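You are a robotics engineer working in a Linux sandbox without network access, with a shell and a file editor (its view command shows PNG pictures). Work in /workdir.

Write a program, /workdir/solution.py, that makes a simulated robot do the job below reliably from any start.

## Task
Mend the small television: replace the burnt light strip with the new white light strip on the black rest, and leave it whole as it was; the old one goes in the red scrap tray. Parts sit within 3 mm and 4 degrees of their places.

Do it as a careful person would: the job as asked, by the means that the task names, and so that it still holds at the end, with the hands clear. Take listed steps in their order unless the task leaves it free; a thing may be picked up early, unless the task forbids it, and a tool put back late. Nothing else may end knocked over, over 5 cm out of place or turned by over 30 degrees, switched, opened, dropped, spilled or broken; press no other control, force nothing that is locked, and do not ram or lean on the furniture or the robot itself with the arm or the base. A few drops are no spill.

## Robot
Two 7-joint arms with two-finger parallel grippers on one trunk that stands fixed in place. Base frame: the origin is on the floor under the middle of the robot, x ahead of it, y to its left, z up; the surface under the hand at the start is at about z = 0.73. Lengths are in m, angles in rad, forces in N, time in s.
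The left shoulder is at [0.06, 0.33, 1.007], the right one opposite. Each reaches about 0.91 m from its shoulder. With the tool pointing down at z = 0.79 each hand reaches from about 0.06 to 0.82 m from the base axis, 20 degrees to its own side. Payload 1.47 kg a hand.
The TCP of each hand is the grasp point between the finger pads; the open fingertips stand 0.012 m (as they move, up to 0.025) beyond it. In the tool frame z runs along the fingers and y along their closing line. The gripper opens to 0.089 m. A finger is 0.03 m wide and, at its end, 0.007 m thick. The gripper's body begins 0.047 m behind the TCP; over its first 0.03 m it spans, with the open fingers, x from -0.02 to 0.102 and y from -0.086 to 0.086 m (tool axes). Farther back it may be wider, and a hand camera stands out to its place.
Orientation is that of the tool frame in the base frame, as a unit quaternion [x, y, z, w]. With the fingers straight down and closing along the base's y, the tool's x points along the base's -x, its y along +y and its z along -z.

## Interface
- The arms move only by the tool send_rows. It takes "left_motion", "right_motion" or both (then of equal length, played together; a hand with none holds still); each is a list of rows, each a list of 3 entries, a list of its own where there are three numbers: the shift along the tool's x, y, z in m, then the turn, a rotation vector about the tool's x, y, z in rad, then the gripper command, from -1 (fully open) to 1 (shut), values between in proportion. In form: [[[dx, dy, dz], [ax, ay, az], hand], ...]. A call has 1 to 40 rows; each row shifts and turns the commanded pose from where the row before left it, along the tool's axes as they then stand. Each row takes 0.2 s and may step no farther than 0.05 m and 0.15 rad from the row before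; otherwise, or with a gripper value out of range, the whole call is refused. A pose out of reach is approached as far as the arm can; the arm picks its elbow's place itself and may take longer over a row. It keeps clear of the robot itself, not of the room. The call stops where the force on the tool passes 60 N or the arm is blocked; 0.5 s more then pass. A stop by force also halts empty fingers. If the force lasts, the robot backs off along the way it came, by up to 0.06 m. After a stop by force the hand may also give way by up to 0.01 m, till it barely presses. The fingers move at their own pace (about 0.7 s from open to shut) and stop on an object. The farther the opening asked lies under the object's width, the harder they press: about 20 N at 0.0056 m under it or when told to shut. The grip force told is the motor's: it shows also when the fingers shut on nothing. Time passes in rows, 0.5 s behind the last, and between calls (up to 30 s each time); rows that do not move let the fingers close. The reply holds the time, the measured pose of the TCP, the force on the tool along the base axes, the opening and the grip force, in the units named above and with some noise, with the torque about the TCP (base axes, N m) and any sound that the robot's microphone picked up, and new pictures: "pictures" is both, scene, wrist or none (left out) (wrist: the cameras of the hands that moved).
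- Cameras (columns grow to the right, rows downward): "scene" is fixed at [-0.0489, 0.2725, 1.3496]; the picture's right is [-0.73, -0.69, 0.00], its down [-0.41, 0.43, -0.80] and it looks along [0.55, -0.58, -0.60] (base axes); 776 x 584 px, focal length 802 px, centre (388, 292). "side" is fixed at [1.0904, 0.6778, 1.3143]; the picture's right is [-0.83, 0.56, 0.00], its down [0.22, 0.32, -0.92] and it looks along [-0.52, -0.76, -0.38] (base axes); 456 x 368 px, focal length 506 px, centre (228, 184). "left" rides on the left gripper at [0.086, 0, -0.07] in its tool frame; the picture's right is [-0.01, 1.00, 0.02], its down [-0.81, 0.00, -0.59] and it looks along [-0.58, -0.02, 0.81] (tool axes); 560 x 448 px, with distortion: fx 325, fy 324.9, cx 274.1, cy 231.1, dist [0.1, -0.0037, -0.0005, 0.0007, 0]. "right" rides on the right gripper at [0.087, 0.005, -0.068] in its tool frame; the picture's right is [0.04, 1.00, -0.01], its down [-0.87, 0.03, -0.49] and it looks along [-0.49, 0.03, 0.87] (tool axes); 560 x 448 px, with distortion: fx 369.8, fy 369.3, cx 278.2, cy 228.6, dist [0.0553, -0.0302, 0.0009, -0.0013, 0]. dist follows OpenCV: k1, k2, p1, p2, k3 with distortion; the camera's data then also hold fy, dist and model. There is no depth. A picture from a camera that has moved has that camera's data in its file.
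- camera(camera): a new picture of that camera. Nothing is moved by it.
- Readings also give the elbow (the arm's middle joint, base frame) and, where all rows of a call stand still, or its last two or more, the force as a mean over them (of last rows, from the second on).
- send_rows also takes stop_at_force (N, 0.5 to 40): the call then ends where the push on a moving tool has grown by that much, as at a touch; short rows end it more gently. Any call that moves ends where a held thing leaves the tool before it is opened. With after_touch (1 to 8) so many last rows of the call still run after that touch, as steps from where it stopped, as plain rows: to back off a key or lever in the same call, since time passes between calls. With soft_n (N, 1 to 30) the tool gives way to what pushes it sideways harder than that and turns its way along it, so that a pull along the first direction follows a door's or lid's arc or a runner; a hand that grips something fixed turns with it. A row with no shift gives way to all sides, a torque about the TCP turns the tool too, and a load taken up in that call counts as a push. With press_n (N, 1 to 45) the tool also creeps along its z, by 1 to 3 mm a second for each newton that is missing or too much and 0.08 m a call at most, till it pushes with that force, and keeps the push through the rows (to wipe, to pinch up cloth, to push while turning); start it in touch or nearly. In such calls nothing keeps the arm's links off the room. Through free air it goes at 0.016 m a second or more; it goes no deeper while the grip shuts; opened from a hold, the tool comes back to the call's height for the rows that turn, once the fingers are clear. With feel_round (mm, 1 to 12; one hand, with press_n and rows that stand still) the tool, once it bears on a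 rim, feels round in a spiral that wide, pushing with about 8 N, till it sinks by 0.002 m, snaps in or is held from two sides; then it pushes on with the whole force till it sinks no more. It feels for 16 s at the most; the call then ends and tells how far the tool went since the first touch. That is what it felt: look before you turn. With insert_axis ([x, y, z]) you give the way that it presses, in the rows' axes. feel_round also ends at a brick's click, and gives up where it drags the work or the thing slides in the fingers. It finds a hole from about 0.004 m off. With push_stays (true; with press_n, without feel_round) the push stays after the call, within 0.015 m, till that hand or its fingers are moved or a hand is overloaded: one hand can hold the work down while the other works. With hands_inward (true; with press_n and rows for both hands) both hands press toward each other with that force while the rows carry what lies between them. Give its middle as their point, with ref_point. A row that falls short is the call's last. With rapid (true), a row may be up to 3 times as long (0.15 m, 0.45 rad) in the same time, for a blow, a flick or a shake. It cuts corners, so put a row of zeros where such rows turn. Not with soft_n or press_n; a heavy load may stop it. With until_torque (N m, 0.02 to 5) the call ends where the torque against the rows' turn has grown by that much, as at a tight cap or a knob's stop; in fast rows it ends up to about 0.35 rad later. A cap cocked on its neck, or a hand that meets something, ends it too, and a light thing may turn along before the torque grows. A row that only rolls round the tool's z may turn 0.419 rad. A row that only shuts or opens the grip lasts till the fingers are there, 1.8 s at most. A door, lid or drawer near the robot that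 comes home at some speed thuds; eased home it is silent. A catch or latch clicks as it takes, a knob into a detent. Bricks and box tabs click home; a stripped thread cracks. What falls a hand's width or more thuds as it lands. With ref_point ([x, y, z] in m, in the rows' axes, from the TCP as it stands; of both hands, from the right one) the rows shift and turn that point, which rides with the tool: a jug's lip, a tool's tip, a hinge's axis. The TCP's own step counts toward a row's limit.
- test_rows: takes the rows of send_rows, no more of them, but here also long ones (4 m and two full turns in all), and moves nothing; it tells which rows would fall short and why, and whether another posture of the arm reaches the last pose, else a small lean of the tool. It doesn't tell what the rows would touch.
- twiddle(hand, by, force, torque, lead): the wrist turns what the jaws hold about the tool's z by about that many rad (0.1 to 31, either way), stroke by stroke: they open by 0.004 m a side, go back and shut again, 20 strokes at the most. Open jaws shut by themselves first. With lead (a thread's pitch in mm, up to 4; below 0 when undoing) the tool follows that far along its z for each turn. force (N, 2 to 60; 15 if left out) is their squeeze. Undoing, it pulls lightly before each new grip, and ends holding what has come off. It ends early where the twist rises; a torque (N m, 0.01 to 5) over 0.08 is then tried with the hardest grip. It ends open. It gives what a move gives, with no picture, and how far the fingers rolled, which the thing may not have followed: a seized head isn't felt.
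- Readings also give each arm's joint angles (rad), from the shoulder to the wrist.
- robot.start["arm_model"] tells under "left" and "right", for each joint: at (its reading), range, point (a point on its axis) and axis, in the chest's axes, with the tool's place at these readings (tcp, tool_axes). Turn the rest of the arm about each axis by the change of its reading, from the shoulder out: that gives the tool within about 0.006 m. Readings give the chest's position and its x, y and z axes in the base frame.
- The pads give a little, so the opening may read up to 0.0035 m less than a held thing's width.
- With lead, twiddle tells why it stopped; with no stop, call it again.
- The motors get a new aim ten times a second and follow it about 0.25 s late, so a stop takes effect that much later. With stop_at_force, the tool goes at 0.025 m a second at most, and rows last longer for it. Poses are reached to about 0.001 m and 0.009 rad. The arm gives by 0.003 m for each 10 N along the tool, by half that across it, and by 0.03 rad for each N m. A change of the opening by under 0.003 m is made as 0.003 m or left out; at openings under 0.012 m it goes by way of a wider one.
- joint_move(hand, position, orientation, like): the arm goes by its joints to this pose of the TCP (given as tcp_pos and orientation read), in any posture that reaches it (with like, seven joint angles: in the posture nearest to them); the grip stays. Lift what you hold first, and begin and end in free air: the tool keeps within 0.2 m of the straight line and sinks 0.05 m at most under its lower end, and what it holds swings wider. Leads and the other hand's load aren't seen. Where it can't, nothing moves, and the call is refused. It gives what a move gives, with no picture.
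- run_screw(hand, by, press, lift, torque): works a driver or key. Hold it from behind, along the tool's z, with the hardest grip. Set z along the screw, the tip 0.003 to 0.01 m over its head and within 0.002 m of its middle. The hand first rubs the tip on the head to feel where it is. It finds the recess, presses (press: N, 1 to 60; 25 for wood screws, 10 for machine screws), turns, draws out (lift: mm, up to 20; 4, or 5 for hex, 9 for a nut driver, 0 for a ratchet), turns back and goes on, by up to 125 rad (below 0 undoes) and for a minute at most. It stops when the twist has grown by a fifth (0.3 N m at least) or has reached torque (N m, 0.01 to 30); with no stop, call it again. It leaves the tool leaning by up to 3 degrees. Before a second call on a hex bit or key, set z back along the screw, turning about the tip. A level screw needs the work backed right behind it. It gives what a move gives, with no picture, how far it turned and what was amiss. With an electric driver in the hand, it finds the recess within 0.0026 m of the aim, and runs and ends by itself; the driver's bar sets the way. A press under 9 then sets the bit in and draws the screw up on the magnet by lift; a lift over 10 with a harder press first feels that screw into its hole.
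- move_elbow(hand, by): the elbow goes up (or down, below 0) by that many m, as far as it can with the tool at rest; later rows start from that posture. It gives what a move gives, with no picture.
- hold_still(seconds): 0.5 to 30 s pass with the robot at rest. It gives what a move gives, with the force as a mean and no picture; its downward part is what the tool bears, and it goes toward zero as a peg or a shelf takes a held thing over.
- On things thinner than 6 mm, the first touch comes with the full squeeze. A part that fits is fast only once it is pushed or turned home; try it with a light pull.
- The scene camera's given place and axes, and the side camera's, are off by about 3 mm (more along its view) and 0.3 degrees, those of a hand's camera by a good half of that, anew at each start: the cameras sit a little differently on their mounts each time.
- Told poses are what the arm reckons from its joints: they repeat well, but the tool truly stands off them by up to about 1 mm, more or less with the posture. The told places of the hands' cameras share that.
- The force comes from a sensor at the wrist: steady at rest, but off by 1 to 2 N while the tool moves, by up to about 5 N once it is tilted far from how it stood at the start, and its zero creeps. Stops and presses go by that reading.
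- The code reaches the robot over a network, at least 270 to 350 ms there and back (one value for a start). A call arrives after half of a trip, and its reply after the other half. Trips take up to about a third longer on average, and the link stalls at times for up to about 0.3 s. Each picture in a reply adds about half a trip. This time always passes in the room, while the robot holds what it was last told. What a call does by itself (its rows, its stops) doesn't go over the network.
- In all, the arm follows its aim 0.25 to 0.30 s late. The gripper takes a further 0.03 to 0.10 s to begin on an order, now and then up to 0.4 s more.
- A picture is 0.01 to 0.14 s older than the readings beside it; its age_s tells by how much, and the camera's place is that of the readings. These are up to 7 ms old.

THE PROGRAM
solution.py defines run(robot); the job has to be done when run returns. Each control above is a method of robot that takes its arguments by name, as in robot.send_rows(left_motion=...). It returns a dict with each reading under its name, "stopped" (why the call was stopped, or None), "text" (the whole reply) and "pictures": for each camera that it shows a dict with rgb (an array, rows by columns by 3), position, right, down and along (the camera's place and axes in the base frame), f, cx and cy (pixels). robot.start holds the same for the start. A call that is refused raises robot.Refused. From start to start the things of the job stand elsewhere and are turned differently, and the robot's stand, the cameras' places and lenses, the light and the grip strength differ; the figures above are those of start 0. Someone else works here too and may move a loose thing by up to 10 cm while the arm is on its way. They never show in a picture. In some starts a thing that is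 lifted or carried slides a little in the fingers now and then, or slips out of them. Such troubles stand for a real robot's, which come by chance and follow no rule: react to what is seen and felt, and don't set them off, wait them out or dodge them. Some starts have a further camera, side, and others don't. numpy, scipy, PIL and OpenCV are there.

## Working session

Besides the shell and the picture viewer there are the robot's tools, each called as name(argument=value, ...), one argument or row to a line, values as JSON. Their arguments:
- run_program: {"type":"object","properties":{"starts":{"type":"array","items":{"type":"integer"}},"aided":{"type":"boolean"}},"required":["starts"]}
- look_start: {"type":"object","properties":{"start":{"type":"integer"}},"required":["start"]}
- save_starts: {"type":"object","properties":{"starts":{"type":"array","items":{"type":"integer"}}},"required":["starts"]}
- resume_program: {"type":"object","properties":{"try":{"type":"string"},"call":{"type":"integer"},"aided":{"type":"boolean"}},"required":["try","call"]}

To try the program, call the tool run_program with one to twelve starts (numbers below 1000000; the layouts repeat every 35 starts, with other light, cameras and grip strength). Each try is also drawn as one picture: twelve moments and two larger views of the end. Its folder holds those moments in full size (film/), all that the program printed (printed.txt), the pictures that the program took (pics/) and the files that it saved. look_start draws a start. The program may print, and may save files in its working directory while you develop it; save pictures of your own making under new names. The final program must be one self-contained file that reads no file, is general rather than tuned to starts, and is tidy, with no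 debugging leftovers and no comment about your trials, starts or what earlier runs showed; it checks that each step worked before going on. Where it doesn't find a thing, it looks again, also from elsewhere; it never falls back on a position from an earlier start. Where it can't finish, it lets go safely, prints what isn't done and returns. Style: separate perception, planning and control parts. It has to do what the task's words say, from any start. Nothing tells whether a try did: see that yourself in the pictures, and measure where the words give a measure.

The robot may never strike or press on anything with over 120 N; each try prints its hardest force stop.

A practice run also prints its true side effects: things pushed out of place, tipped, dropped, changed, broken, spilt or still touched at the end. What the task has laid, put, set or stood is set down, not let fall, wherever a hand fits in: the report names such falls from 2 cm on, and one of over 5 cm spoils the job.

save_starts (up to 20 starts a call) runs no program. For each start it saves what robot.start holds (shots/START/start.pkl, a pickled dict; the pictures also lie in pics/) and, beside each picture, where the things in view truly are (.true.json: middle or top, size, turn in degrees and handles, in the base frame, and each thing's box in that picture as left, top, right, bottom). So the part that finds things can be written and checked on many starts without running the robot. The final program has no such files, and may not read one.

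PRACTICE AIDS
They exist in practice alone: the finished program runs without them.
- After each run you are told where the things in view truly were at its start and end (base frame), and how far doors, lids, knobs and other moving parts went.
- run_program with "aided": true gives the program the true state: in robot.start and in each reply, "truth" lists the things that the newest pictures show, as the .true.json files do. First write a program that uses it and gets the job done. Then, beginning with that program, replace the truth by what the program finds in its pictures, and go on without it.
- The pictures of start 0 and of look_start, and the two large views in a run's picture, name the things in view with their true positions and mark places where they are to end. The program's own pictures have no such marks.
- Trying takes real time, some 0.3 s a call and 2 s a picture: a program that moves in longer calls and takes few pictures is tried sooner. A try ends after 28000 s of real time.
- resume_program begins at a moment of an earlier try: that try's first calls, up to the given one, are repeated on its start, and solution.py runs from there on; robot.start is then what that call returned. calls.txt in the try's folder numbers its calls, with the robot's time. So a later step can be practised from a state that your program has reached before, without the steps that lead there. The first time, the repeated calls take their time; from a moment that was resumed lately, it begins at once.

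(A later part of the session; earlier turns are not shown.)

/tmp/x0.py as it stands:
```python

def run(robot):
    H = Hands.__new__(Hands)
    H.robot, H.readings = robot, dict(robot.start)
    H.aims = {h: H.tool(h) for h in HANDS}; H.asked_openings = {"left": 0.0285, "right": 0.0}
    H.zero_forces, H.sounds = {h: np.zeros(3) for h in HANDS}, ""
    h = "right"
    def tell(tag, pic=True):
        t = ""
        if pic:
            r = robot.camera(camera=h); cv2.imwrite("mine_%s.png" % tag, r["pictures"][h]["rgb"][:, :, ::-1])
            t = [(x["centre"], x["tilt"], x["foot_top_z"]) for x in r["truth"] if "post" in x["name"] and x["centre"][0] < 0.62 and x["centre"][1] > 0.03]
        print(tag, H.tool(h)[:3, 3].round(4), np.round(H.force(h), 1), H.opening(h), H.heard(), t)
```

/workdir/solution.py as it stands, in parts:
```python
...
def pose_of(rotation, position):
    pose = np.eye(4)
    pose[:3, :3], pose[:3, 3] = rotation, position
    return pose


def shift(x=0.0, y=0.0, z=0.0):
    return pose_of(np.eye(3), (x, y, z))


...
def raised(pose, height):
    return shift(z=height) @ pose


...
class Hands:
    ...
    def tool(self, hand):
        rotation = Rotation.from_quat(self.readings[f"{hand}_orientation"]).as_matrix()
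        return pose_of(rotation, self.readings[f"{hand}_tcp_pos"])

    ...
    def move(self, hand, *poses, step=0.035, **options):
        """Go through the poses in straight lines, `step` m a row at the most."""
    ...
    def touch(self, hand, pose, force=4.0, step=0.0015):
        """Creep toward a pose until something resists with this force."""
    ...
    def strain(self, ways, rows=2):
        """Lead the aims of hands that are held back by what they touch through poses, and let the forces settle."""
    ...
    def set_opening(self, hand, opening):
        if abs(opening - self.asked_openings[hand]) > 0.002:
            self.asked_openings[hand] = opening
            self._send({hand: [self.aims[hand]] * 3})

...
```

```bash
cd /workdir && cat > /tmp/x1.py <<'EOF'
    tell("a")
    start = H.aims[h]
    for k in range(18):
        drift = H.tool(h)[:2, 3] - start[:2, 3]
        H.strain({h: [shift(*-0.7 * drift, -0.002) @ H.aims[h]]})
        done = "snap" in H.sounds
        tell("h%d" % k, done or k % 2 == 1)
        if done: break
    H.strain({h: [raised(start, H.tool(h)[2, 3] - start[2, 3])]}, rows=3)
    H.set_opening(h, 0.025)
    H.move(h, raised(start, 0.04)); tell("i")
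EOF
cat src/10* src/20* src/50* /tmp/x0.py /tmp/x1.py > solution.py
```

```text
(no output)
```

resume_program(
  try="053_start734",
  call=155,
  aided=true,
)

```text
start 734: the program ran to its end; ended at 373 s after 32 calls; force stops 0; side effects: none; picture: runs/057_start734/film.png
truly, at the start (base frame, m): small television case middle [0.63, 0.034, 0.741], turned -77.0 degrees; white light strip middle [0.451, 0.074, 0.738], turned 101.0 degrees; silver-framed screen middle [0.63, 0.034, 0.77], turned -77.0 degrees; scrap top [0.545, -0.265, 0.725], turned -79.0 degrees; red scrap tray middle [0.545, -0.265, 0.732], turned -79.0 degrees; black rest middle [0.449, 0.063, 0.727], turned -73.0 degrees
truly, at the end (base frame, m): small television case middle [0.63, 0.034, 0.741], turned -78.0 degrees; white light strip middle [0.669, 0.043, 0.738], turned -78.0 degrees; white light strip middle [0.592, 0.026, 0.738], turned 102.0 degrees; white diffuser panel middle [0.563, 0.325, 0.76], turned -3.0 degrees; silver-framed screen middle [0.564, 0.325, 0.736], turned -3.0 degrees; blue support post middle [0.659, 0.089, 0.745], turned -78.0 degrees; blue support post middle [0.679, -0.003, 0.745], turned -78.0 degrees; blue support post middle [0.575, 0.083, 0.742], turned -149.0 degrees; blue support post middle [0.648, -0.047, 0.743], turned -78.0 degrees; burnt light strip middle [0.545, -0.265, 0.73], turned -79.0 degrees; scrap top [0.546, -0.265, 0.725], turned -79.0 degrees; black rest middle [0.449, 0.063, 0.727], turned -73.0 degrees; red valve middle [0.702, 0.533, 0.762], turned -104.0 degrees; tall glass valve middle [0.763, 0.539, 0.779], turned -114.0 degrees; black metal valve middle [0.696, 0.592, 0.761], turned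 -44.0 degrees; backlight leaflet middle [0.855, -0.04, 0.844], turned -86.0 degrees
a [0.5822 0.0703 0.771 ] [0.4 0.  1.3] 0.0144  [([0.581, 0.072, 0.752], 0, [0.742, 0.762])]
h0 [0.5814 0.0701 0.7708] [0.4 0.  3. ] 0.0144  
h1 [0.5821 0.0704 0.7702] [-1.4 -1.3  6. ] 0.0144  [([0.581, 0.072, 0.751], 0, [0.741, 0.761])]
h2 [0.582  0.0704 0.7702] [-1.3 -1.3  7.5] 0.0144  
h3 [0.5822 0.071  0.7686] [-3.1 -1.1  9.4] 0.0148  [([0.581, 0.073, 0.751], 7, [0.74, 0.761])]
h4 [0.5822 0.0712 0.7676] [-3.4 -0.5 10. ] 0.0144  
h5 [0.5817 0.0711 0.7645] [-2.2  0.8  9. ] 0.014  [([0.581, 0.074, 0.75], 17, [0.738, 0.762])]
h6 [0.5818 0.0712 0.7644] [-4.2 -0.2 11.8] 0.014  
h7 [0.5818 0.0712 0.7641] [-6.  -0.4 14.4] 0.014  [([0.581, 0.074, 0.75], 17, [0.738, 0.761])]
h8 [0.5819 0.0713 0.7641] [-7.2 -1.4 16.4] 0.014  
h9 [0.582  0.0713 0.7636] [-7.2 -0.1 18.1] 0.014  [([0.581, 0.074, 0.749], 18, [0.737, 0.761])]
h10 [0.5817 0.0713 0.7605] [-7.2  0.9 16.7] 0.014  
h11 [0.5818 0.0713 0.7604] [-9.1  0.8 19.7] 0.014  [([0.581, 0.075, 0.749], 20, [0.737, 0.761])]
h12 [0.5819 0.0713 0.7604] [-10.6  -0.4  22.7] 0.014  
h13 [0.5821 0.0713 0.7603] [-12.7  -0.8  25.7] 0.014  [([0.581, 0.075, 0.749], 20, [0.737, 0.761])]
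h14 [0.5822 0.0713 0.7603] [-12.8   0.2  27.9] 0.014  
h15 [0.5822 0.0716 0.7605] [-14.5  -1.1  31. ] 0.014  [([0.581, 0.075, 0.749], 20, [0.737, 0.761])]
h16 [0.5823 0.0716 0.7605] [-14.5  -0.   33. ] 0.014  
h17 [0.5825 0.0716 0.7604] [-16.1  -1.3  36.1] 0.014  [([0.582, 0.075, 0.749], 20, [0.737, 0.761])]
i [0.581  0.0697 0.8098] [ 0.1  0.1 -0.9] 0.025  [([0.575, 0.083, 0.742], 90, [0.733, 0.751])]
```

```bash
cd /workdir
cat > /tmp/x1.py <<'EOF'
    tell("a")
    start = H.aims[h]
    H.set_opening(h, 0.02)
    H.move(h, raised(start, 0.024))
    H.set_opening(h, 0.0)
    start = start @ shift(y=0.0035)
    H.move(h, raised(start, 0.024)); tell("f")
    H.touch(h, raised(start, 0.002)); tell("g")
    start = H.tool(h)
    for k in range(16):
        tool = H.tool(h)[:3, 3]
        strain = H.aims[h][:3, 3] - tool
        lateral = strain[:2] * (1 + 0.002 / max(-strain[2], 0.004))
        H.strain({h: [pose_of(H.aims[h][:3, :3], (*(start[:2, 3] + lateral), H.aims[h][2, 3] - 0.002))]})
        done = "snap" in H.sounds
        tell("h%d %s" % (k, (1000 * (H.aims[h][:3, 3] - H.tool(h)[:3, 3])).round(1)), done or k % 2 == 1)
        if done: break
    H.strain({h: [raised(start, H.tool(h)[2, 3] - start[2, 3])]}, rows=3)
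    H.move(h, raised(start, 0.04)); tell("i")
EOF
cat src/10* src/20* src/50* /tmp/x0.py /tmp/x1.py > solution.py
```

```text
(no output)
```

resume_program(
  try="053_start734",
  call=155,
  aided=true,
)

```text
start 734: the program ran to its end; ended at 373 s after 32 calls; force stops 0; side effects: none; picture: runs/058_start734/film.png
truly, at the start (base frame, m): small television case middle [0.63, 0.034, 0.741], turned -77.0 degrees; white light strip middle [0.451, 0.074, 0.738], turned 101.0 degrees; silver-framed screen middle [0.63, 0.034, 0.77], turned -77.0 degrees; scrap top [0.545, -0.265, 0.725], turned -79.0 degrees; red scrap tray middle [0.545, -0.265, 0.732], turned -79.0 degrees; black rest middle [0.449, 0.063, 0.727], turned -73.0 degrees
truly, at the end (base frame, m): small television case middle [0.629, 0.034, 0.741], turned -78.0 degrees; white light strip middle [0.667, 0.043, 0.738], turned -77.0 degrees; white light strip middle [0.59, 0.026, 0.738], turned 102.0 degrees; white diffuser panel middle [0.563, 0.325, 0.76], turned -3.0 degrees; silver-framed screen middle [0.564, 0.325, 0.736], turned -3.0 degrees; blue support post middle [0.657, 0.088, 0.745], turned -78.0 degrees; blue support post middle [0.677, -0.003, 0.745], turned -78.0 degrees; blue support post middle [0.58, 0.071, 0.745], turned -72.0 degrees; blue support post middle [0.648, -0.047, 0.743], turned -78.0 degrees; burnt light strip middle [0.545, -0.265, 0.73], turned -79.0 degrees; scrap top [0.546, -0.265, 0.725], turned -79.0 degrees; black rest middle [0.449, 0.063, 0.727], turned -73.0 degrees; red valve middle [0.702, 0.533, 0.762], turned -104.0 degrees; tall glass valve middle [0.763, 0.539, 0.779], turned -114.0 degrees; black metal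 valve middle [0.696, 0.592, 0.761], turned -44.0 degrees; backlight leaflet middle [0.855, -0.04, 0.844], turned -86.0 degrees
a [0.5822 0.0703 0.771 ] [0.4 0.  1.3] 0.0144  [([0.581, 0.072, 0.752], 0, [0.742, 0.762])]
f [0.5851 0.0707 0.7944] [ 0.1 -0.6 -0.2] 0.0  [([0.581, 0.072, 0.752], 1, [0.743, 0.762])]
g [0.586  0.0716 0.7858] [0.2 0.1 1.3] 0.0  [([0.581, 0.072, 0.752], 2, [0.742, 0.762])]
h0 [-0.1 -0.7 -1.8] [0.5853 0.0713 0.7856] [ 0.2 -0.   3.3] 0.0  
h1 [-0.8 -0.4 -3.2] [0.5866 0.071  0.785 ] [0.5 0.1 5.1] 0.0  [([0.582, 0.072, 0.751], 4, [0.741, 0.761])]
h2 [-0.5 -0.9 -4.6] [0.5854 0.0719 0.7844] [0.5 0.2 6.1] 0.0  
h3 [-1.3 -1.5 -6.2] [0.5865 0.0718 0.784 ] [0.6 0.4 8.4] 0.0  [([0.582, 0.073, 0.75], 5, [0.74, 0.761])]
h4 [-2.6 -2.3 -7.8] [0.5869 0.0719 0.7836] [ 1.1  0.4 10.4] 0.0  
h5 [-3.  -2.  -9.8] [0.5858 0.0708 0.7836] [ 1.4  0.4 11.8] 0.0  [([0.581, 0.072, 0.75], 4, [0.74, 0.76])]
h6 [ -3.6  -2.8 -11.3] [0.5859 0.0719 0.7831] [ 1.4  0.7 13.8] 0.0  
h7 [ -4.3  -3.7 -13.1] [0.5861 0.072  0.7829] [ 1.9  1.7 15.5] 0.0  [([0.581, 0.073, 0.75], 8, [0.739, 0.76])]
h8 [ -5.   -4.7 -14.8] [0.5861 0.0721 0.7826] [ 2.   1.8 17.8] 0.0  
h9 [ -6.4  -2.2 -15.5] [0.5867 0.0685 0.7813] [ 2.5 -0.  18.3] 0.0  [([0.581, 0.071, 0.748], 10, [0.737, 0.76])]
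h10 [ -6.8  -3.  -17. ] [0.5856 0.0721 0.7808] [ 3.3  0.1 20. ] 0.0  
h11 [ -6.8  -4.1 -18.9] [0.5852 0.0723 0.7807] [ 3.5  1.5 20.9] 0.0  [([0.58, 0.073, 0.748], 10, [0.736, 0.759])]
h12 [ -6.6  -6.1 -20.2] [0.585  0.0732 0.78  ] [ 2.7  2.3 22.9] 0.0  
h13 [ -6.9  -5.3 -19.3] [0.5857 0.0702 0.7771] [ 1.9  3.1 24.3] 0.0 snap [([0.58, 0.071, 0.745], 0, [0.735, 0.754])]
i [0.5853 0.0716 0.8251] [0.2 0.2 0.2] 0.0  [([0.58, 0.071, 0.745], 0, [0.735, 0.754])]
```

```bash
cd /workdir && ls && wc -l src/* && cat src/60_skills.py
```

```text
build.py
dev
final_047.py
final_050.py
final_052.py
log.txt
pics
runs
shots
solution.py
src
start0
summ.py
   149 src/10_geometry.py
   235 src/20_view.py
   246 src/30_parts.py
   253 src/35_finding.py
   495 src/40_planning.py
   121 src/50_control.py
   447 src/60_skills.py
   258 src/70_job.py
  2204 total

# =============================================================================
# Skills: each joins perception, planning and control, and raises Trouble if it didn't work
# =============================================================================

TWISTS = (0.12, -0.12) * 4 + (0,)    # they break a post's friction on its pin
FEELING_OFFSETS = 0.002 * np.array([(0, 0), (1, 0), (-1, 0), (0, 1), (0, -1), (1, 1), (-1, -1), (1, -1), (-1, 1), (0, 0)])


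@dataclass
class Hold:
    hand: str
    part: Part
    grip: np.ndarray    # the tool's pose in the part's frame


def required(result, complaint):
    if result is None:
        raise Trouble(complaint)
    return result


def lies_at(part, place):
    distance, angle = difference(part.pose, place)
    return distance < 0.005 and angle < 0.03


class Worker:
    def __init__(self, robot):
        self.hands = Hands(robot)
        self.planner = Planner(robot.start, self.hands)
        self.bench = self.hold = None

    def use(self, bench, views):
        self.bench = bench
        bench.map_mat(views)
        self.planner.use(bench)

    def idle_hands(self):
        return [hand for hand in HANDS if not (self.hold and self.hold.hand == hand)]

    # --- Going places ---

    def go(self, hand, *poses, step=0.035):
        if self.hands.move(hand, *poses, step=step):
            raise Trouble(f"the {hand} hand was stopped on its way")

    def travel(self, hand, target, opening=None, has_priority=True):
        """Bring an empty hand to a pose, over the parts and past the other arm."""
        opening = self.hands.asked_openings[hand] if opening is None else opening
        route = self.planner.route(hand, target, opening, self.planner.body(OTHER[hand]))
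        if route is None and has_priority and not self.hold:
            wished = required(self.planner.route(hand, target, opening), f"the {hand} hand has no way to its place")
            self.draw_back(OTHER[hand], wished.swept)
            route = self.planner.route(hand, target, opening, self.planner.body(OTHER[hand]))
        required(route, f"the {hand} hand has no free way")
        if difference(self.hands.aims[hand], route.leave)[0] > 0.005 and self.hands.move(hand, route.leave):
            self.hands.move(hand, shift(0.06) @ route.leave)    # away from the robot's own body
            raise Trouble(f"the {hand} hand couldn't rise straight up")
        self.hands.set_opening(hand, opening)
        if any(self.hands.swing(hand, *station) for station in route.stations):
            raise Trouble(f"the {hand} hand was stopped on its way")
        if max(difference(self.hands.aims[hand], target)) > 0.004:
            self.go(hand, target)

    def draw_back(self, hand, room):
        """Have an idle hand leave a room as best it can; whether it is clear of it."""
        if gap_between(room, self.planner.body(hand)) < ARM_GAP:
            pose = self.planner.waiting_pose(hand, room)
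            if pose is not None:
                self.travel(hand, pose, has_priority=False)
        return gap_between(room, self.planner.body(hand)) >= ARM_GAP

    def make_way(self, hand, swept):
        """Have an idle hand leave the room that the other arm is about to sweep."""
        if not self.draw_back(hand, swept):
            raise Trouble(f"the {hand} hand can't make way")

    # --- Looking ---

    def look(self, camera):
        view = self.hands.look(camera)
        for hand in HANDS:
            if hand != camera:
                view.hide_balls(self.planner.body(hand))
        return view

    def choose_view(self, points, hands=None, keep_out=NOTHING, unlike=()):
        """An idle hand, and a pose from which it can see these points."""
        if self.hold:
            keep_out = np.vstack([self.planner.body(self.hold.hand), keep_out])
        choice = self.planner.viewpoint(hands or self.idle_hands(), points, keep_out, unlike)
        return required(choice, "no camera can get a view")

    def look_from(self, hand, tool):
        self.travel(hand, tool)
        return self.look(hand)

    def view_of(self, points, **wishes):
        return self.look_from(*self.choose_view(points, **wishes))

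    def freedom(self, part):
        if isinstance(part, (Post, Tray)):
            return LEVEL_AT_HEIGHT + ANY_SIZE * isinstance(part, Tray)
        return LEVEL if part in self.bench.in_set and not isinstance(part, Panel) else ANY_POSE

    def track(self, part, view, partly=False, radius=0.03, leniency=0.05):
        """Update a part's pose if the view shows it at or near the place where it is thought to be."""
        sighting = best_sighting(part, [view], [part.pose], self.freedom(part), 0.006, leniency, partly)
        pose = sighting.pose if sighting else self.scan(part, [view], part.pose, radius)
        if pose is not None:
            self.bench.note(part, pose)
        return pose is not None

    def scan(self, part, views, near, radius, leniency=0.0):
        """Search pictures for a part within a radius; its pose, or None."""
        sighting = hunt(part, views, self.bench.guesses(part, views, near, radius), self.freedom(part), leniency)
        return sighting and facing(sighting.pose, near)

    def locate(self, part):
        """Find a part anew: round its last place from two sides, then all over the mat."""
        if isinstance(part, Post):
            return self.locate_post(part)
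        last = self.bench.on_table(part, self.bench.case.pose) if part.pose is None else part.pose
        round_set = [self.bench.on_table(part, self.bench.case.pose @ shift(x, y))
                     for x, y in ((-0.17, 0), (-0.15, -0.25), (-0.15, 0.25), (0.03, -0.28), (0.03, 0.3))]
        eyes = []
        for place in [last, last] + round_set:
            with contextlib.suppress(Trouble):
                view = self.view_of(part.corners(place, margin=0.07), unlike=eyes[-1:])
                near = pose_of(last[:3, :3], (*place[:2, 3], last[2, 3]))
                pose = self.scan(part, [view], near, 0.2 if eyes else 0.12, leniency=0.2)
                eyes.append(view.eye)
                if pose is not None:
                    pose = self.scan(part, [self.view_of(part.corners(pose, margin=0.02))], pose, 0.08)
                if pose is not None:
                    return self.bench.note(part, pose)
        raise Trouble(f"the {part.name} is nowhere to be seen")

    def locate_post(self, post):
        """Find a stray post in the case, and see from two sides how it lies."""
        def middle_in(view):
            guesses = self.bench.guesses(post, [view], post.pose, np.inf)
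            nearest = min(guesses, key=lambda guess: difference(guess, post.pose)[0], default=None)
            if nearest is None:
                self.planner.vain_eyes.append(view.eye)
            return apply(required(nearest, "the post is nowhere to be seen"), post.middle)

        self.bench.take_from_set(post)
        post.pose = level(middle_in(self.inspect(self.bench.case)) - post.middle, yaw_of(post.pose))
        hand, tool = self.choose_view(post.corners(margin=0.03))
        first = self.look_from(hand, tool)
        views = first, self.view_of(post.corners(margin=0.03), hands=[hand], unlike=[first.eye])
        post.pose = measure_post(post, views, [middle_in(view) for view in views])

    def inspect(self, part):
        """Have an idle hand see exactly where a part is; returns the view."""
        view = self.view_of(part.corners(margin=0.015))
        if not self.track(part, view):
            self.locate(part)
            view = self.view_of(part.corners(margin=0.015))
        return view

    # --- Taking parts ---

    def hover(self, part, choose, opening):
        """Bring a hand to just above a part and take a last look. `choose` gives the hand, its pose on the part
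        and whatever else; it is asked again whenever the part turns out to lie elsewhere."""
        for leniency in (0.05, 0.1, 0.2, 0.3):
            choice = required(choose(), f"no hand can get at the {part.name}")
            (hand, grip), planned = choice[:2], part.pose
            self.make_way(OTHER[hand], self.planner.bodies_at(hand, [planned @ grip, raised(planned @ grip, HOVER)], opening))
            self.travel(hand, raised(planned @ grip, HOVER), opening)
            self.hands.tare(hand)
            view, case = self.look(hand), self.bench.case
            if not isinstance(part, Panel) and case.covers(planned[:3, 3]) and not self.track(case, view):
                self.locate(case)
            elif not self.track(part, view, partly=True, leniency=leniency):
                self.locate(part)
            elif np.all(difference(planned, part.pose) < np.array([0.01, 0.1])):
                self.make_way(OTHER[hand], self.planner.bodies_at(hand, [part.pose @ grip], opening))
                return choice
        raise Trouble(f"the {part.name} doesn't show where it was seen before")

    def pick(self, part, choose):
        choice = self.hover(part, choose, open_width(part))
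        self.grasp(part, *choice[:2])
        return choice

    def grasp(self, part, hand, grip):
        """Feel the way down to a grip from above it, and shut the fingers."""
        target = part.pose @ grip
        is_panel = isinstance(part, Panel)    # its low frame needs the fingers right on its sheet
        deeper = 0.006 if is_panel else 0.001 * len(self.planner.tried_grips) * isinstance(part, Strip)
        self.planner.tried_grips.append(target)
        self.go(hand, raised(target, 0.018))
        if self.hands.touch(hand, raised(target, -deeper), force=2.5) or self.hands.load(hand) < -1.5:
            if self.hands.tool(hand)[2, 3] > target[2, 3] + 0.004:
                raise Trouble(f"something keeps the fingers from the {part.name}")
            self.go(hand, raised(target, self.hands.tool(hand)[2, 3] - target[2, 3] + 0.0015))
        self.hands.set_opening(hand, 0.0)
        self.hold = Hold(hand, part, grip)
        if not is_panel:
            self.hold.grip = inverse(part.pose) @ raised(target, self.hands.tool(hand)[2, 3] - target[2, 3])
        self.hands.heard()
        self.check_hold()

    def is_holding(self):
        return -0.004 < self.hands.opening(self.hold.hand) - self.hold.part.grip_width < 0.005

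    def check_hold(self):
        """Bring the held part's pose up to date; if it isn't held, see where it lies."""
        hand, part, grip = vars(self.hold).values()
        pose = self.hands.aims[hand] @ inverse(grip)
        if not self.is_holding():
            part.pose = self.bench.fallen(part, pose)
            self.release()
            self.locate(part)
            raise Trouble(f"the {part.name} isn't between the fingers")
        part.pose = pose

    def twist_off(self):
        """Draw the held post gently off its pin with quick twists to and fro. It is free once it has risen
        and pulls no more; else it is eased back and False is returned."""
        hand, post, grip = vars(self.hold).values()
        seated, start = post.pose, self.hands.aims[hand]
        for height in np.minimum(np.arange(0.005, 0.02, 0.001), 0.011):
            self.hands.strain({hand: [raised(seated, height) @ turn(Z, angle) @ grip for angle in TWISTS]})
            if self.hands.tool(hand)[2, 3] > start[2, 3] + 0.0045 and self.hands.load(hand) < 1.2:
                self.check_hold()
                self.bench.take_from_set(post)
                return True
        self.hands.strain({hand: [start]}, rows=6)
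        return False

    def lift_off(self):
        """Raise the held screen off the case, its far side a little ahead and giving way to any sideways push first,
        so that it doesn't wedge. If it pulls with much more than its weight, it is eased back and False is returned."""
        hand, screen, grip = vars(self.hold).values()
        start = self.hands.aims[hand]
        held_side = np.sign(grip[0, 3]) * screen.pose[:3, 0]
        aim = turn_about(screen.pose[:3, 3] + screen.half[0] * held_side, np.cross(Z, held_side), 0.035) @ start
        for stage in range(30):
            sideways = self.hands.force(hand)[:2]
            aim = shift(*0.0005 * sideways, 0.003 if np.linalg.norm(sideways) < 0.9 else 0.0008) @ aim
            self.hands.strain({hand: [aim]})
            if not self.is_holding() or aim[2, 3] > start[2, 3] + 0.029:
                break
            if stage >= 3 and self.hands.load(hand) > 5.5:
                self.hands.strain({hand: [start]}, rows=6)
                return False
        self.check_hold()
        return True

    def pry(self, prop, outward):
        """Draw the held corner of the screen up against the other hand's prop; whether the catch let go."""
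        hand, screen, _ = vars(self.hold).values()
        helper, start = OTHER[hand], self.hands.aims[hand]
        waiting, near = (screen.pose @ pose for pose in approach_to(prop, outward))
        outward, corner = screen.pose[:3, :3] @ outward, screen.pose[:3, :2] @ np.sign(prop[:2, 3])
        self.travel(helper, waiting, 0.0)
        try:
            self.go(helper, near, step=0.02)
            self.hands.touch(helper, shift(*-0.014 * outward) @ near, force=2.5, step=0.001)
            propped, up, down = self.hands.aims[helper], 0.006, 0.0
            for stage in range(20):
                squeeze = (0.0015 + 0.001 * stage) * outward
                peeled = turn(np.cross(corner, Z), 0.025 + 0.0015 * stage) @ start
                self.hands.strain({hand: [pose_of(peeled[:3, :3], start[:3, 3] + squeeze + up * Z)],
                                   helper: [shift(*-squeeze - down * Z) @ propped]}, rows=2 if stage else 4)
                rise, slid = self.hands.tool(hand)[2, 3] - start[2, 3], propped[2, 3] - self.hands.tool(helper)[2, 3]
                if "pop" in self.hands.heard():
                    return True
                if stage > 2 and rise > 0.004 and self.hands.load(hand) < 3.5:    # it was loose already
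                    return self.hands.opening(hand) > screen.grip_width / 2
                # The corner is kept a little off the table, and the prop at the verge of sliding.
                up += 0.001 + 0.7 * (0.0045 - rise)
                down += 0.0008 + 0.5 * (0.0004 * stage - slid)
            return False
        finally:
            risen = raised(start, max(0.002, self.hands.tool(hand)[2, 3] - start[2, 3]))
            self.hands.strain({hand: [risen], helper: [near]}, rows=5)
            self.hands.move(helper, waiting, step=0.02)

    # --- Moving and placing parts ---

    def move_held(self, *poses, step=0.025):
        """Move the held part through these poses."""
        hand, part, grip = vars(self.hold).values()
        self.make_way(OTHER[hand], self.planner.carry_room(hand, part, grip, list(poses)))
        self.bench.take_from_set(part)
        stopped = self.hands.move(hand, *(pose @ grip for pose in poses), step=step)
        self.check_hold()
        if stopped:
            raise Trouble(f"the {part.name} was stopped on its way")

    def carry(self, goal):
        """Bring the held part to just above a place."""
        part = self.hold.part
        self.move_held(raised(part.pose, 0.004), raised(part.pose, 0.01), *self.planner.carry_path(part, goal))

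    def see(self, part, view, close_up=False):
        """Take a part's pose from a view; with a strip also that of the case, of which a close-up may show too little."""
        if isinstance(part, Strip) and not self.track(self.bench.case, view, partly=True) and not close_up:
            raise Trouble("the case isn't where it was")
        if not self.track(part, view) and not self.track(part, view, leniency=0.05 + 0.02 * len(self.planner.vain_eyes)):
            self.planner.vain_eyes.append(view.eye)
            raise Trouble(f"the {part.name} doesn't show where it should be")

    def see_held(self, view, close_up=False):
        """Take from a view how the part sits in the fingers."""
        hand, part, _ = vars(self.hold).values()
        self.see(part, view, close_up)
        self.hold.grip = inverse(part.pose) @ self.hands.tool(hand)

    def lower(self, goal):
        """Lower the held part until it bears, and tell how far above the goal that is."""
        hand, part, grip = vars(self.hold).values()
        self.hands.touch(hand, raised(goal @ grip, -0.006))
        self.check_hold()
        return part.pose[2, 3] - goal[2, 3]

    def set_down(self, place):
        """Lay the held part down in a place and see that it lies there; returns the hand, which is then above it."""
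        hand, part, _ = vars(self.hold).values()
        if not part.covers(place[:3, 3]) or tilt_of(part.pose) > 0.03:
            self.carry(place)
        self.move_held(raised(place, max(0.012, part.pose[2, 3] - place[2, 3])), step=0.012)
        if self.lower(place) > 0.008:
            raise Trouble(f"something lies where the {part.name} is to go")
        part.pose = place
        self.release()
        if not self.track(part, self.look(hand), partly=True):
            self.inspect(part)
        if difference(part.pose, place)[0] > 0.02:
            raise Trouble(f"the {part.name} doesn't lie where it was put")
        return hand

    def stand_up(self, post, place):
        """Stand a toppled post in a place."""
        hand, grip, goal = required(self.planner.righting(post, place), "no hand can stand the post up again")
        self.make_way(OTHER[hand], self.planner.carry_room(hand, post, grip, [post.pose]))
        self.travel(hand, raised(post.pose @ grip, HOVER), open_width(post))
        self.hands.tare(hand)
        self.grasp(post, hand, grip)
        self.move_held(raised(post.pose, 0.025), raised(goal, 0.025), raised(goal, 0.008))
        self.lower(goal)
        self.release()
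        self.locate(post)
        if tilt_of(post.pose) > 0.1:
            raise Trouble("the post doesn't stand")

    def feel_in(self, seat, entry, slack, camera=None):
        """Lower the held part into a seat, given in the case's frame; whether it went in. It enters at the height `entry`,
        and is in once it bears lower than `slack`. A camera lines it up first; if it lands on top, it is tried a little aside."""
        case, part, misjudged = self.bench.case, self.hold.part, 0.0
        for offset in FEELING_OFFSETS:
            aim = seat @ shift(*offset)
            for gap in (0.007, 0.004) if camera else ():
                self.move_held(raised(case.pose @ aim, entry + gap), step=0.008)
                self.see_held(self.look(camera), close_up=True)
            self.move_held(raised(case.pose @ aim, entry + 0.003), step=0.005)
            short = self.lower(case.pose @ aim)
            if short < slack + misjudged:
                return True
            misjudged = np.clip(short - entry + 0.0002, misjudged, 0.001)    # landing on top tells the true height
            self.move_held(raised(part.pose, max(entry - short, 0) + 0.004), step=0.004)
        return False

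    def insert(self, seat, entry, slack, camera):
        if not self.feel_in(seat, entry, slack, camera):
            raise Trouble(f"the {self.hold.part.name} doesn't go into its seat")

    def leave_in_seat(self, seat, camera):
        """Let go of an inserted part, and see that it lies in its seat."""
        case, part = self.bench.case, self.hold.part
        self.release()
        self.see(part, self.look(camera))
        if not lies_at(part, case.pose @ seat):
            raise Trouble(f"the {part.name} doesn't lie in its seat")
        self.bench.put_in_set(part, seat)

    @contextlib.contextmanager
    def or_put_back(self):
        """If what is done with the held part fails, it goes back to where it lay."""
        origin = self.hold.part.pose
        try:
            yield
        except Trouble:
            if self.hold and (not isinstance(self.hold.part, Post) or self.twist_off()):
                self.set_down(origin)
            raise

    def press(self, hand, most_force, stroke):
        """Press down harder and harder, and ease off again; whether a catch was heard to take.
        `stroke` turns each deeper pose into the poses to go through."""
        start, clicked = self.hands.aims[hand], "snap" in self.hands.heard()
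        for _ in range(30):
            if clicked or -self.hands.load(hand) > most_force or self.hands.tool(hand)[2, 3] < start[2, 3] - 0.01:
                break
            self.hands.strain({hand: stroke(raised(self.hands.aims[hand], -0.002))})
            clicked = "snap" in self.hands.heard()
        self.hands.strain({hand: [raised(start, self.hands.tool(hand)[2, 3] - start[2, 3])]}, rows=3)
        return clicked

    def twist_on(self):
        """Work the held post onto its pin, giving way sideways, till it clicks."""
        hand, post, _ = vars(self.hold).values()

        def stroke(deeper):
            eased = shift(*0.0003 * self.hands.force(hand)[:2]) @ deeper
            return [turn_about(post.pose[:3, 3], Z, angle) @ eased for angle in TWISTS]
        clicked = self.press(hand, 30.0, stroke)
        self.check_hold()
        if not clicked:
            raise Trouble("the post doesn't click")

    def push_home(self, part, spot):
        """Press on a spot of a part with shut fingertips; whether it clicked."""
        hand, pose = self.hover(part, lambda: self.planner.fingertip_on(part, spot), 0.0)
        target = part.pose @ pose
        self.go(hand, raised(target, 0.014))
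        self.hands.touch(hand, raised(target, -0.008))
        clicked = self.press(hand, 55.0, lambda deeper: [deeper])
        self.hands.move(hand, raised(target, HOVER))
        return clicked

    def release(self):
        hand, part, _ = vars(self.hold).values()
        self.hold = None
        self.hands.set_opening(hand, open_width(part))
        self.go(hand, raised(self.hands.aims[hand], 0.02), raised(self.hands.aims[hand], HOVER))

    def let_go(self):
        """Set down whatever is held, right where it is."""
        if self.hold:
            with contextlib.suppress(Trouble):
                part = self.hold.part
                self.lower(raised(part.pose, self.bench.table - part.corners()[:, 2].min()))
                self.release()

    def stand_back(self):
        """Let go, and take both hands well away from the parts and from each other."""
        self.let_go()
        for hand in self.idle_hands() if self.bench else ():
            with contextlib.suppress(Trouble):
                self.travel(hand, self.planner.resting_pose(hand))
```

```bash
cd /workdir && cat src/50_control.py
```

```text
# =============================================================================
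# Control
# =============================================================================

class Hands:
    """Moves, grips and pictures. Rows count from the commanded pose, so that pose is kept track of as `aims`.

    Each move returns whether it was stopped.
    """
    MOST_ROWS = 40

    def __init__(self, robot):
        self.robot, self.readings = robot, dict(robot.start)
        self.aims = {hand: self.tool(hand) for hand in HANDS}
        self.asked_openings = dict.fromkeys(HANDS, FULL_OPENING)
        self.zero_forces, self.sounds = {hand: np.zeros(3) for hand in HANDS}, ""
        pictures = robot.start["pictures"]
        self.mounts = {hand: inverse(self.tool(hand)) @ View(pictures[hand]).camera for hand in HANDS}
        self.mount_errors = {hand: measure_mount_error([pictures[hand]], [self.tool(hand)])[0] for hand in HANDS}

    def tool(self, hand):
        rotation = Rotation.from_quat(self.readings[f"{hand}_orientation"]).as_matrix()
        return pose_of(rotation, self.readings[f"{hand}_tcp_pos"])

    def joints(self, hand):
        return np.array(self.readings[f"{hand}_joint angles"])

    def opening(self, hand):
        return float(np.clip(self.readings[f"{hand}_gripper_width"], 0, FULL_OPENING))

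    def force(self, hand):
        """The force on a hand, counted from the last `tare`."""
        return self.readings.get(f"{hand}_mean force", self.readings[f"{hand}_ft_force"]) - self.zero_forces[hand]

    def load(self, hand):
        return -self.force(hand)[2]

    def tare(self, hand):
        self.zero_forces[hand] += self.force(hand)

    def heard(self):
        """The sounds since this was last asked."""
        sounds, self.sounds = self.sounds, ""
        return sounds

    def look(self, camera):
        reply = self.robot.camera(camera=camera)
        self.sounds += str(reply.get("heard", ""))
        picture = reply["pictures"][camera]
        if camera not in HANDS:
            return View(picture)
        tool = View(picture).camera @ inverse(self.mounts[camera])
        return View(picture, tool, self.opening(camera), self.mount_errors[camera])

    def move(self, hand, *poses, step=0.035, **options):
        """Go through the poses in straight lines, `step` m a row at the most."""
        path = [self.aims[hand]]
        for pose in poses:
            length, angle = difference(path[-1], pose)
            path += steps_between(path[-1], pose, int(max(length / step, angle / 0.12)) + 1)[1:]
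        stopped = self._send({hand: path}, **options) or difference(path[-1], self.tool(hand))[0] > 0.005
        # The joints' play scatters the readings round the aim, so a free hand's aim follows them only by half.
        self.aims[hand] = between(path[-1], self.tool(hand), 1.0 if stopped else 0.5)
        return stopped

    def touch(self, hand, pose, force=4.0, step=0.0015):
        """Creep toward a pose until something resists with this force."""
        start = self.aims[hand]
        stopped = self.move(hand, pose, step=step, stop_at_force=force)
        if stopped:
            way, gone = pose[:3, 3] - start[:3, 3], self.tool(hand)[:3, 3] - start[:3, 3]
            self.aims[hand] = between(start, pose, gone @ way / (way @ way))
        return stopped

    def strain(self, ways, rows=2):
        """Lead the aims of hands that are held back by what they touch through poses, and let the forces settle."""
        paths = {hand: [self.aims[hand]] for hand in ways}
        for hand, poses in ways.items():
            for pose in poses:
                paths[hand] += steps_between(paths[hand][-1], pose, rows)[1:]
        stopped = self._send({hand: path + path[-1:] * 3 for hand, path in paths.items()})
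        self.aims.update({hand: self.tool(hand) if stopped else path[-1] for hand, path in paths.items()})
        return stopped

    def swing(self, hand, pose, posture):
        """Go to a pose by the joints, or else in a straight line."""
        try:
            reply = self.robot.joint_move(hand=hand, position=pose[:3, 3].tolist(), like=posture.tolist(),
                                          orientation=Rotation.from_matrix(pose[:3, :3]).as_quat().tolist())
        except self.robot.Refused:
            return self.move(hand, pose)
        stopped = self._note(reply)
        self.aims[hand] = self.tool(hand) if stopped else pose
        return stopped

    def set_opening(self, hand, opening):
        if abs(opening - self.asked_openings[hand]) > 0.002:
            self.asked_openings[hand] = opening
            self._send({hand: [self.aims[hand]] * 3})

    def _rows(self, hand, path):
        command = float(np.clip(1 - 2 * self.asked_openings[hand] / FULL_OPENING, -1, 1))
        changes = (inverse(before) @ after for before, after in zip(path, path[1:]))
        return [[change[:3, 3].round(7).tolist(), rotation_vector(change).round(7).tolist(), command] for change in changes]

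    def _send(self, paths, **options):
        for first in range(0, max(map(len, paths.values())) - 1, self.MOST_ROWS):
            motions = {f"{hand}_motion": self._rows(hand, path[first:first + self.MOST_ROWS + 1])
                       for hand, path in paths.items()}
            if self._note(self.robot.send_rows(**motions, **options)):
                return True
        return False

    def _note(self, reply):
        self.readings = {key: value for key, value in self.readings.items() if "mean force" not in key}
        self.readings.update(reply)
        self.sounds += str(reply.get("heard", ""))
        if "leant on" in reply["text"]:
            print("An arm leant on something.")
        return bool(reply["stopped"])
```

```bash
cd /workdir && cat src/70_job.py
```

```text
# =============================================================================
# The job
# =============================================================================

ATTEMPTS = 8    # at each step


class Repair(Worker):
    """Each step can be begun again from wherever a failed attempt has left the parts."""

    def __init__(self, robot):
        super().__init__(robot)
        self.survey = [View(picture, self.hands.tool(name), FULL_OPENING, self.hands.mount_errors[name])
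                       if name in HANDS else View(picture) for name, picture in robot.start["pictures"].items()]
        self.latched = True
        self.side = None    # of the burnt strip

    def steps(self):
        return [("find the television", self.find_set),
                ("find the new strip and the scrap tray", self.find_loose_parts),
                ("take off the screen", self.take_off_screen),
                ("take off the diffuser", self.take_off_diffuser),
                ("tell which strip is burnt", self.find_burnt_strip),
                ("pull the first post", functools.partial(self.pull_post, 1)),
                ("pull the second post", functools.partial(self.pull_post, -1)),
                ("put the burnt strip in the scrap tray", self.scrap_old_strip),
                ("fit the new strip", self.fit_new_strip),
                ("press on the first post", functools.partial(self.refit_post, 1)),
                ("press on the second post", functools.partial(self.refit_post, -1)),
                ("put back the diffuser", self.refit_diffuser),
                ("put back the screen", self.refit_screen)]

    # --- Surveying ---

    def find_set(self):
        sightings = [spot_screen(view, shift(0.55, 0, 0.79), 0.6) for view in self.survey]
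        if not any(sightings):
            self.look_round()
            raise Trouble("no camera shows it")
        rough = max(filter(None, sightings), key=lambda sighting: sighting.support * sighting.share)
        self.use(Bench(rough.pose, rough.growth), self.survey)
        hand, tool = self.choose_view(self.bench.screen.corners(margin=0.04))
        views = [self.look_from(hand, tool)]
        aside = self.planner.sidestep(hand, self.bench.screen.corners(margin=0.015))
        if aside is not None:
            views.append(self.look_from(hand, aside))
        exact = measure_screen(views, rough.pose) if aside is not None else None
        if exact is None or exact.share < 0.92 - 0.05 * len(self.planner.vain_eyes):    # a lamp's glare can spoil an edge
            self.survey = views + [self.look("scene")]
            self.planner.vain_eyes.append(views[0].eye)
            raise Trouble("it can't be measured from here")
        self.survey += views + [self.look("scene")]
        self.use(Bench(exact.pose, exact.growth), self.survey)

    def look_round(self):
        """Begin the survey afresh, with both hands a little higher and turned."""
        for hand in HANDS:
            unwinding = np.sign(self.hands.joints(hand)[6]) * SIDE[hand]
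            self.hands.move(hand, raised(self.hands.aims[hand], 0.02) @ turn(Z, 0.8 * unwinding))
        self.survey = [self.look(camera) for camera in ("scene", *HANDS)]

    def find_loose_parts(self):
        bench = self.bench
        for part, rest_height in ((bench.new_strip, 0.012), (bench.tray, 0.0)):
            near = raised(bench.on_table(part, bench.case.pose @ shift(-0.1)), rest_height)
            for views in ([view for view in self.survey if view.tool is not None], self.survey[:1]):
                if part.pose is None:
                    part.pose = self.scan(part, views, near, 0.4, leniency=0.05)
            if part.pose is None:
                self.locate(part)

    # --- Taking apart ---

    def take_off_screen(self):
        bench, screen = self.bench, self.bench.screen
        if self.latched:
            self.unlatch_screen()
        elif bench.diffuser.pose is not None:    # the screen may have dragged it along
            view = self.view_of(bench.diffuser.corners(margin=0.05))
            view.hide(screen.corners(margin=0.01))
            self.track(bench.diffuser, view, radius=0.08)
        for side in (1, -1):
            if not self.planner.parking(screen):
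                beside = bench.on_table(screen, bench.case.pose @ shift(-0.05, side * 0.3))
                self.survey.append(self.view_of(screen.corners(beside, margin=0.04)))
                self.use(bench, self.survey)
        _, _, place = self.pick(screen, lambda: self.planner.parking(screen))
        if overlap(screen.corners(), bench.case.corners()):
            self.latched = not self.lift_off()
            if self.latched:
                raise Trouble("its catch still holds")
            bench.put_in_set(bench.diffuser, shift(z=bench.diffuser.seat_height))
        self.set_down(place)

    def unlatch_screen(self):
        screen = self.bench.screen
        hand, _, prop, outward = required(self.planner.pry(), "the hands can't get at it")
        self.travel(OTHER[hand], screen.pose @ approach_to(prop, outward)[0], 0.0)
        _, _, prop, outward = self.pick(screen, self.planner.pry)
        self.latched = not self.pry(prop, outward)
        self.let_go()
        if self.latched:
            raise Trouble("its catch doesn't let go")

    def take_off_diffuser(self):
        diffuser, screen = self.bench.diffuser, self.bench.screen
        if not overlap(diffuser.corners(), screen.corners()):
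            self.inspect(screen)
        _, _, place = self.pick(diffuser, lambda: self.planner.parking(diffuser))
        self.set_down(place)

    def find_burnt_strip(self):
        bench, case = self.bench, self.bench.case
        view = self.inspect(case)
        redness = {side: bench.old_strip.shade([view], case.pose @ case.seat(side), REDNESS) for side in (-1, 1)}
        self.side = max(redness, key=redness.get)
        if not redness[self.side] > redness[-self.side] + 0.1:
            self.planner.vain_eyes.append(view.eye)
            raise Trouble("both strips look alike from here")
        bench.put_in_set(bench.old_strip, case.seat(self.side))
        bench.put_in_set(case.strip, case.seat(-self.side))
        for (side, end), post in bench.posts.items():
            bench.put_in_set(post, case.pin(side, end))

    def pull_post(self, end):
        case, post = self.bench.case, self.bench.posts[self.side, end]
        if tilt_of(post.pose) > 0.1:
            self.stand_up(post, case.pose @ case.lane(end))
        self.pick(post, lambda: self.planner.grip(post, case.pose @ case.lane(end)))
        if not self.twist_off():
            raise Trouble("it doesn't come off")
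        hand = self.set_down(case.pose @ case.lane(end))
        if not self.track(case, self.look(hand)):    # the twisting may have turned it
            self.inspect(case)
        self.bench.put_in_set(post, inverse(case.pose) @ post.pose)

    def scrap_old_strip(self):
        strip, tray = self.bench.old_strip, self.bench.tray

        def place():
            return facing(raised(tray.pose, -tray.depth - strip.bottom), strip.pose)

        if self.is_scrapped():
            return
        hand, _ = self.pick(strip, lambda: self.planner.grip(strip, place()))
        self.bench.case.filled_seats = (-self.side,)
        self.carry(place())
        view = self.look(hand)
        view.hide(strip.corners(margin=0.003))
        if not self.track(tray, view, partly=True):
            self.locate(tray)
        self.set_down(place())
        if not self.is_scrapped():
            raise Trouble("it doesn't lie in the tray")

    def is_scrapped(self):
        strip, tray = self.bench.old_strip, self.bench.tray
        self.inspect(tray)
        if strip not in self.bench.in_set:
            self.inspect(strip)
        return tray.covers(strip.corners()) and strip.corners()[:, 2].max() < tray.pose[2, 3] + 0.003

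    # --- Putting together ---

    def fit_new_strip(self):
        strip, case = self.bench.new_strip, self.bench.case
        seat = case.seat(self.side)
        strip.pose = facing(strip.pose, case.pose)
        self.inspect(case)
        hand, _ = self.pick(strip, lambda: self.planner.grip(strip, case.pose @ seat))
        strip.outline_shows = False
        with self.or_put_back():
            self.carry(case.pose @ seat)
            self.see_held(self.look(hand))
            self.insert(seat, case.pin_height, slack=0.0025, camera=hand)
        self.leave_in_seat(seat, hand)
        case.filled_seats = (-1, 1)

    def refit_post(self, end):
        case, post = self.bench.case, self.bench.posts[self.side, end]
        pin = case.pin(self.side, end)
        if tilt_of(post.pose) > 0.1 or not post.covers((case.pose @ case.lane(end))[:3, 3]):
            self.pull_post(end)
        self.pick(post, lambda: self.planner.grip(post, case.pose @ pin))
        with self.or_put_back():
            self.carry(case.pose @ pin)
            if not self.feel_in(pin, case.pin_height, slack=case.pin_height - 0.0012):
                self.lower(case.pose @ pin)    # a tight post resists from the very top of its pin
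            self.twist_on()
        self.release()
        self.bench.put_in_set(post, pin)

    def refit_diffuser(self):
        diffuser = self.bench.diffuser
        if not self.is_seated(diffuser, or_else=self.take_off_diffuser):
            self.refit_panel(diffuser, self.bench.case, diffuser.seat_height, slack=0.003)

    def refit_screen(self):
        screen, diffuser = self.bench.screen, self.bench.diffuser
        if not self.is_seated(screen, or_else=self.take_off_screen):
            self.refit_panel(screen, diffuser, screen.seat_height - diffuser.seat_height, slack=0.004)
        if not self.push_home(screen, -screen.depth * Z):
            self.take_off_screen()
            raise Trouble("it doesn't click")

    def is_seated(self, panel, or_else):
        """Whether a panel lies in its seat. If it lies amiss on the case, `or_else` is done."""
        case, seat = self.bench.case, shift(z=panel.seat_height)
        if overlap(panel.corners(), case.corners()):
            self.inspect(panel)
            if lies_at(panel, case.pose @ seat):
                self.bench.put_in_set(panel, seat)
                return True
            or_else()
        return False

    def refit_panel(self, panel, base, height, slack):
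        """Lay a panel into its seat, at this height on a base. The other hand's camera sees first the base and then
        the held panel from one and the same pose, so that its errors drop out."""
        planned = raised(base.pose, height)
        hand, grip = required(self.planner.grip(panel, planned), f"no hand can get at the {panel.name}")
        self.travel(hand, raised(panel.pose @ grip, HOVER), open_width(panel))
        both = np.vstack([base.corners(margin=0.005), panel.corners(raised(planned, 0.025), margin=0.005)])
        carrying = self.planner.carry_room(hand, panel, grip, [planned, raised(planned, 0.03)])
        watcher, lookout = self.choose_view(both, [OTHER[hand]], carrying)
        view = self.look_from(watcher, lookout)
        self.planner.vain_eyes.append(view.eye)    # should this attempt fail
        if not self.track(base, view):
            self.locate(base)
        place = raised(level(base.pose[:3, 3], yaw_of(base.pose)), height)
        if difference(place, planned)[0] > 0.012:
            raise Trouble(f"the {base.name} has been moved")
        seat = inverse(self.bench.case.pose) @ place
        self.pick(panel, lambda: self.planner.grip(panel, place, hands=[hand]))
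        with self.or_put_back():
            self.carry(place)
            self.see_held(self.look_from(watcher, lookout))
            self.insert(seat, -panel.bottom - height, slack, watcher)
        self.leave_in_seat(seat, watcher)


def run(robot):
    repair = Repair(robot)
    steps = repair.steps()
    for index, (name, step) in enumerate(steps):
        repair.planner.forget_attempts()
        for _ in range(ATTEMPTS):
            try:
                step()
                break
            except (Trouble, robot.Refused) as trouble:
                print(f"Couldn't {name}: {trouble}.")
                repair.stand_back()
        else:
            print("Not done:", "; ".join(name for name, _ in steps[index:]))
            return
    repair.stand_back()
```

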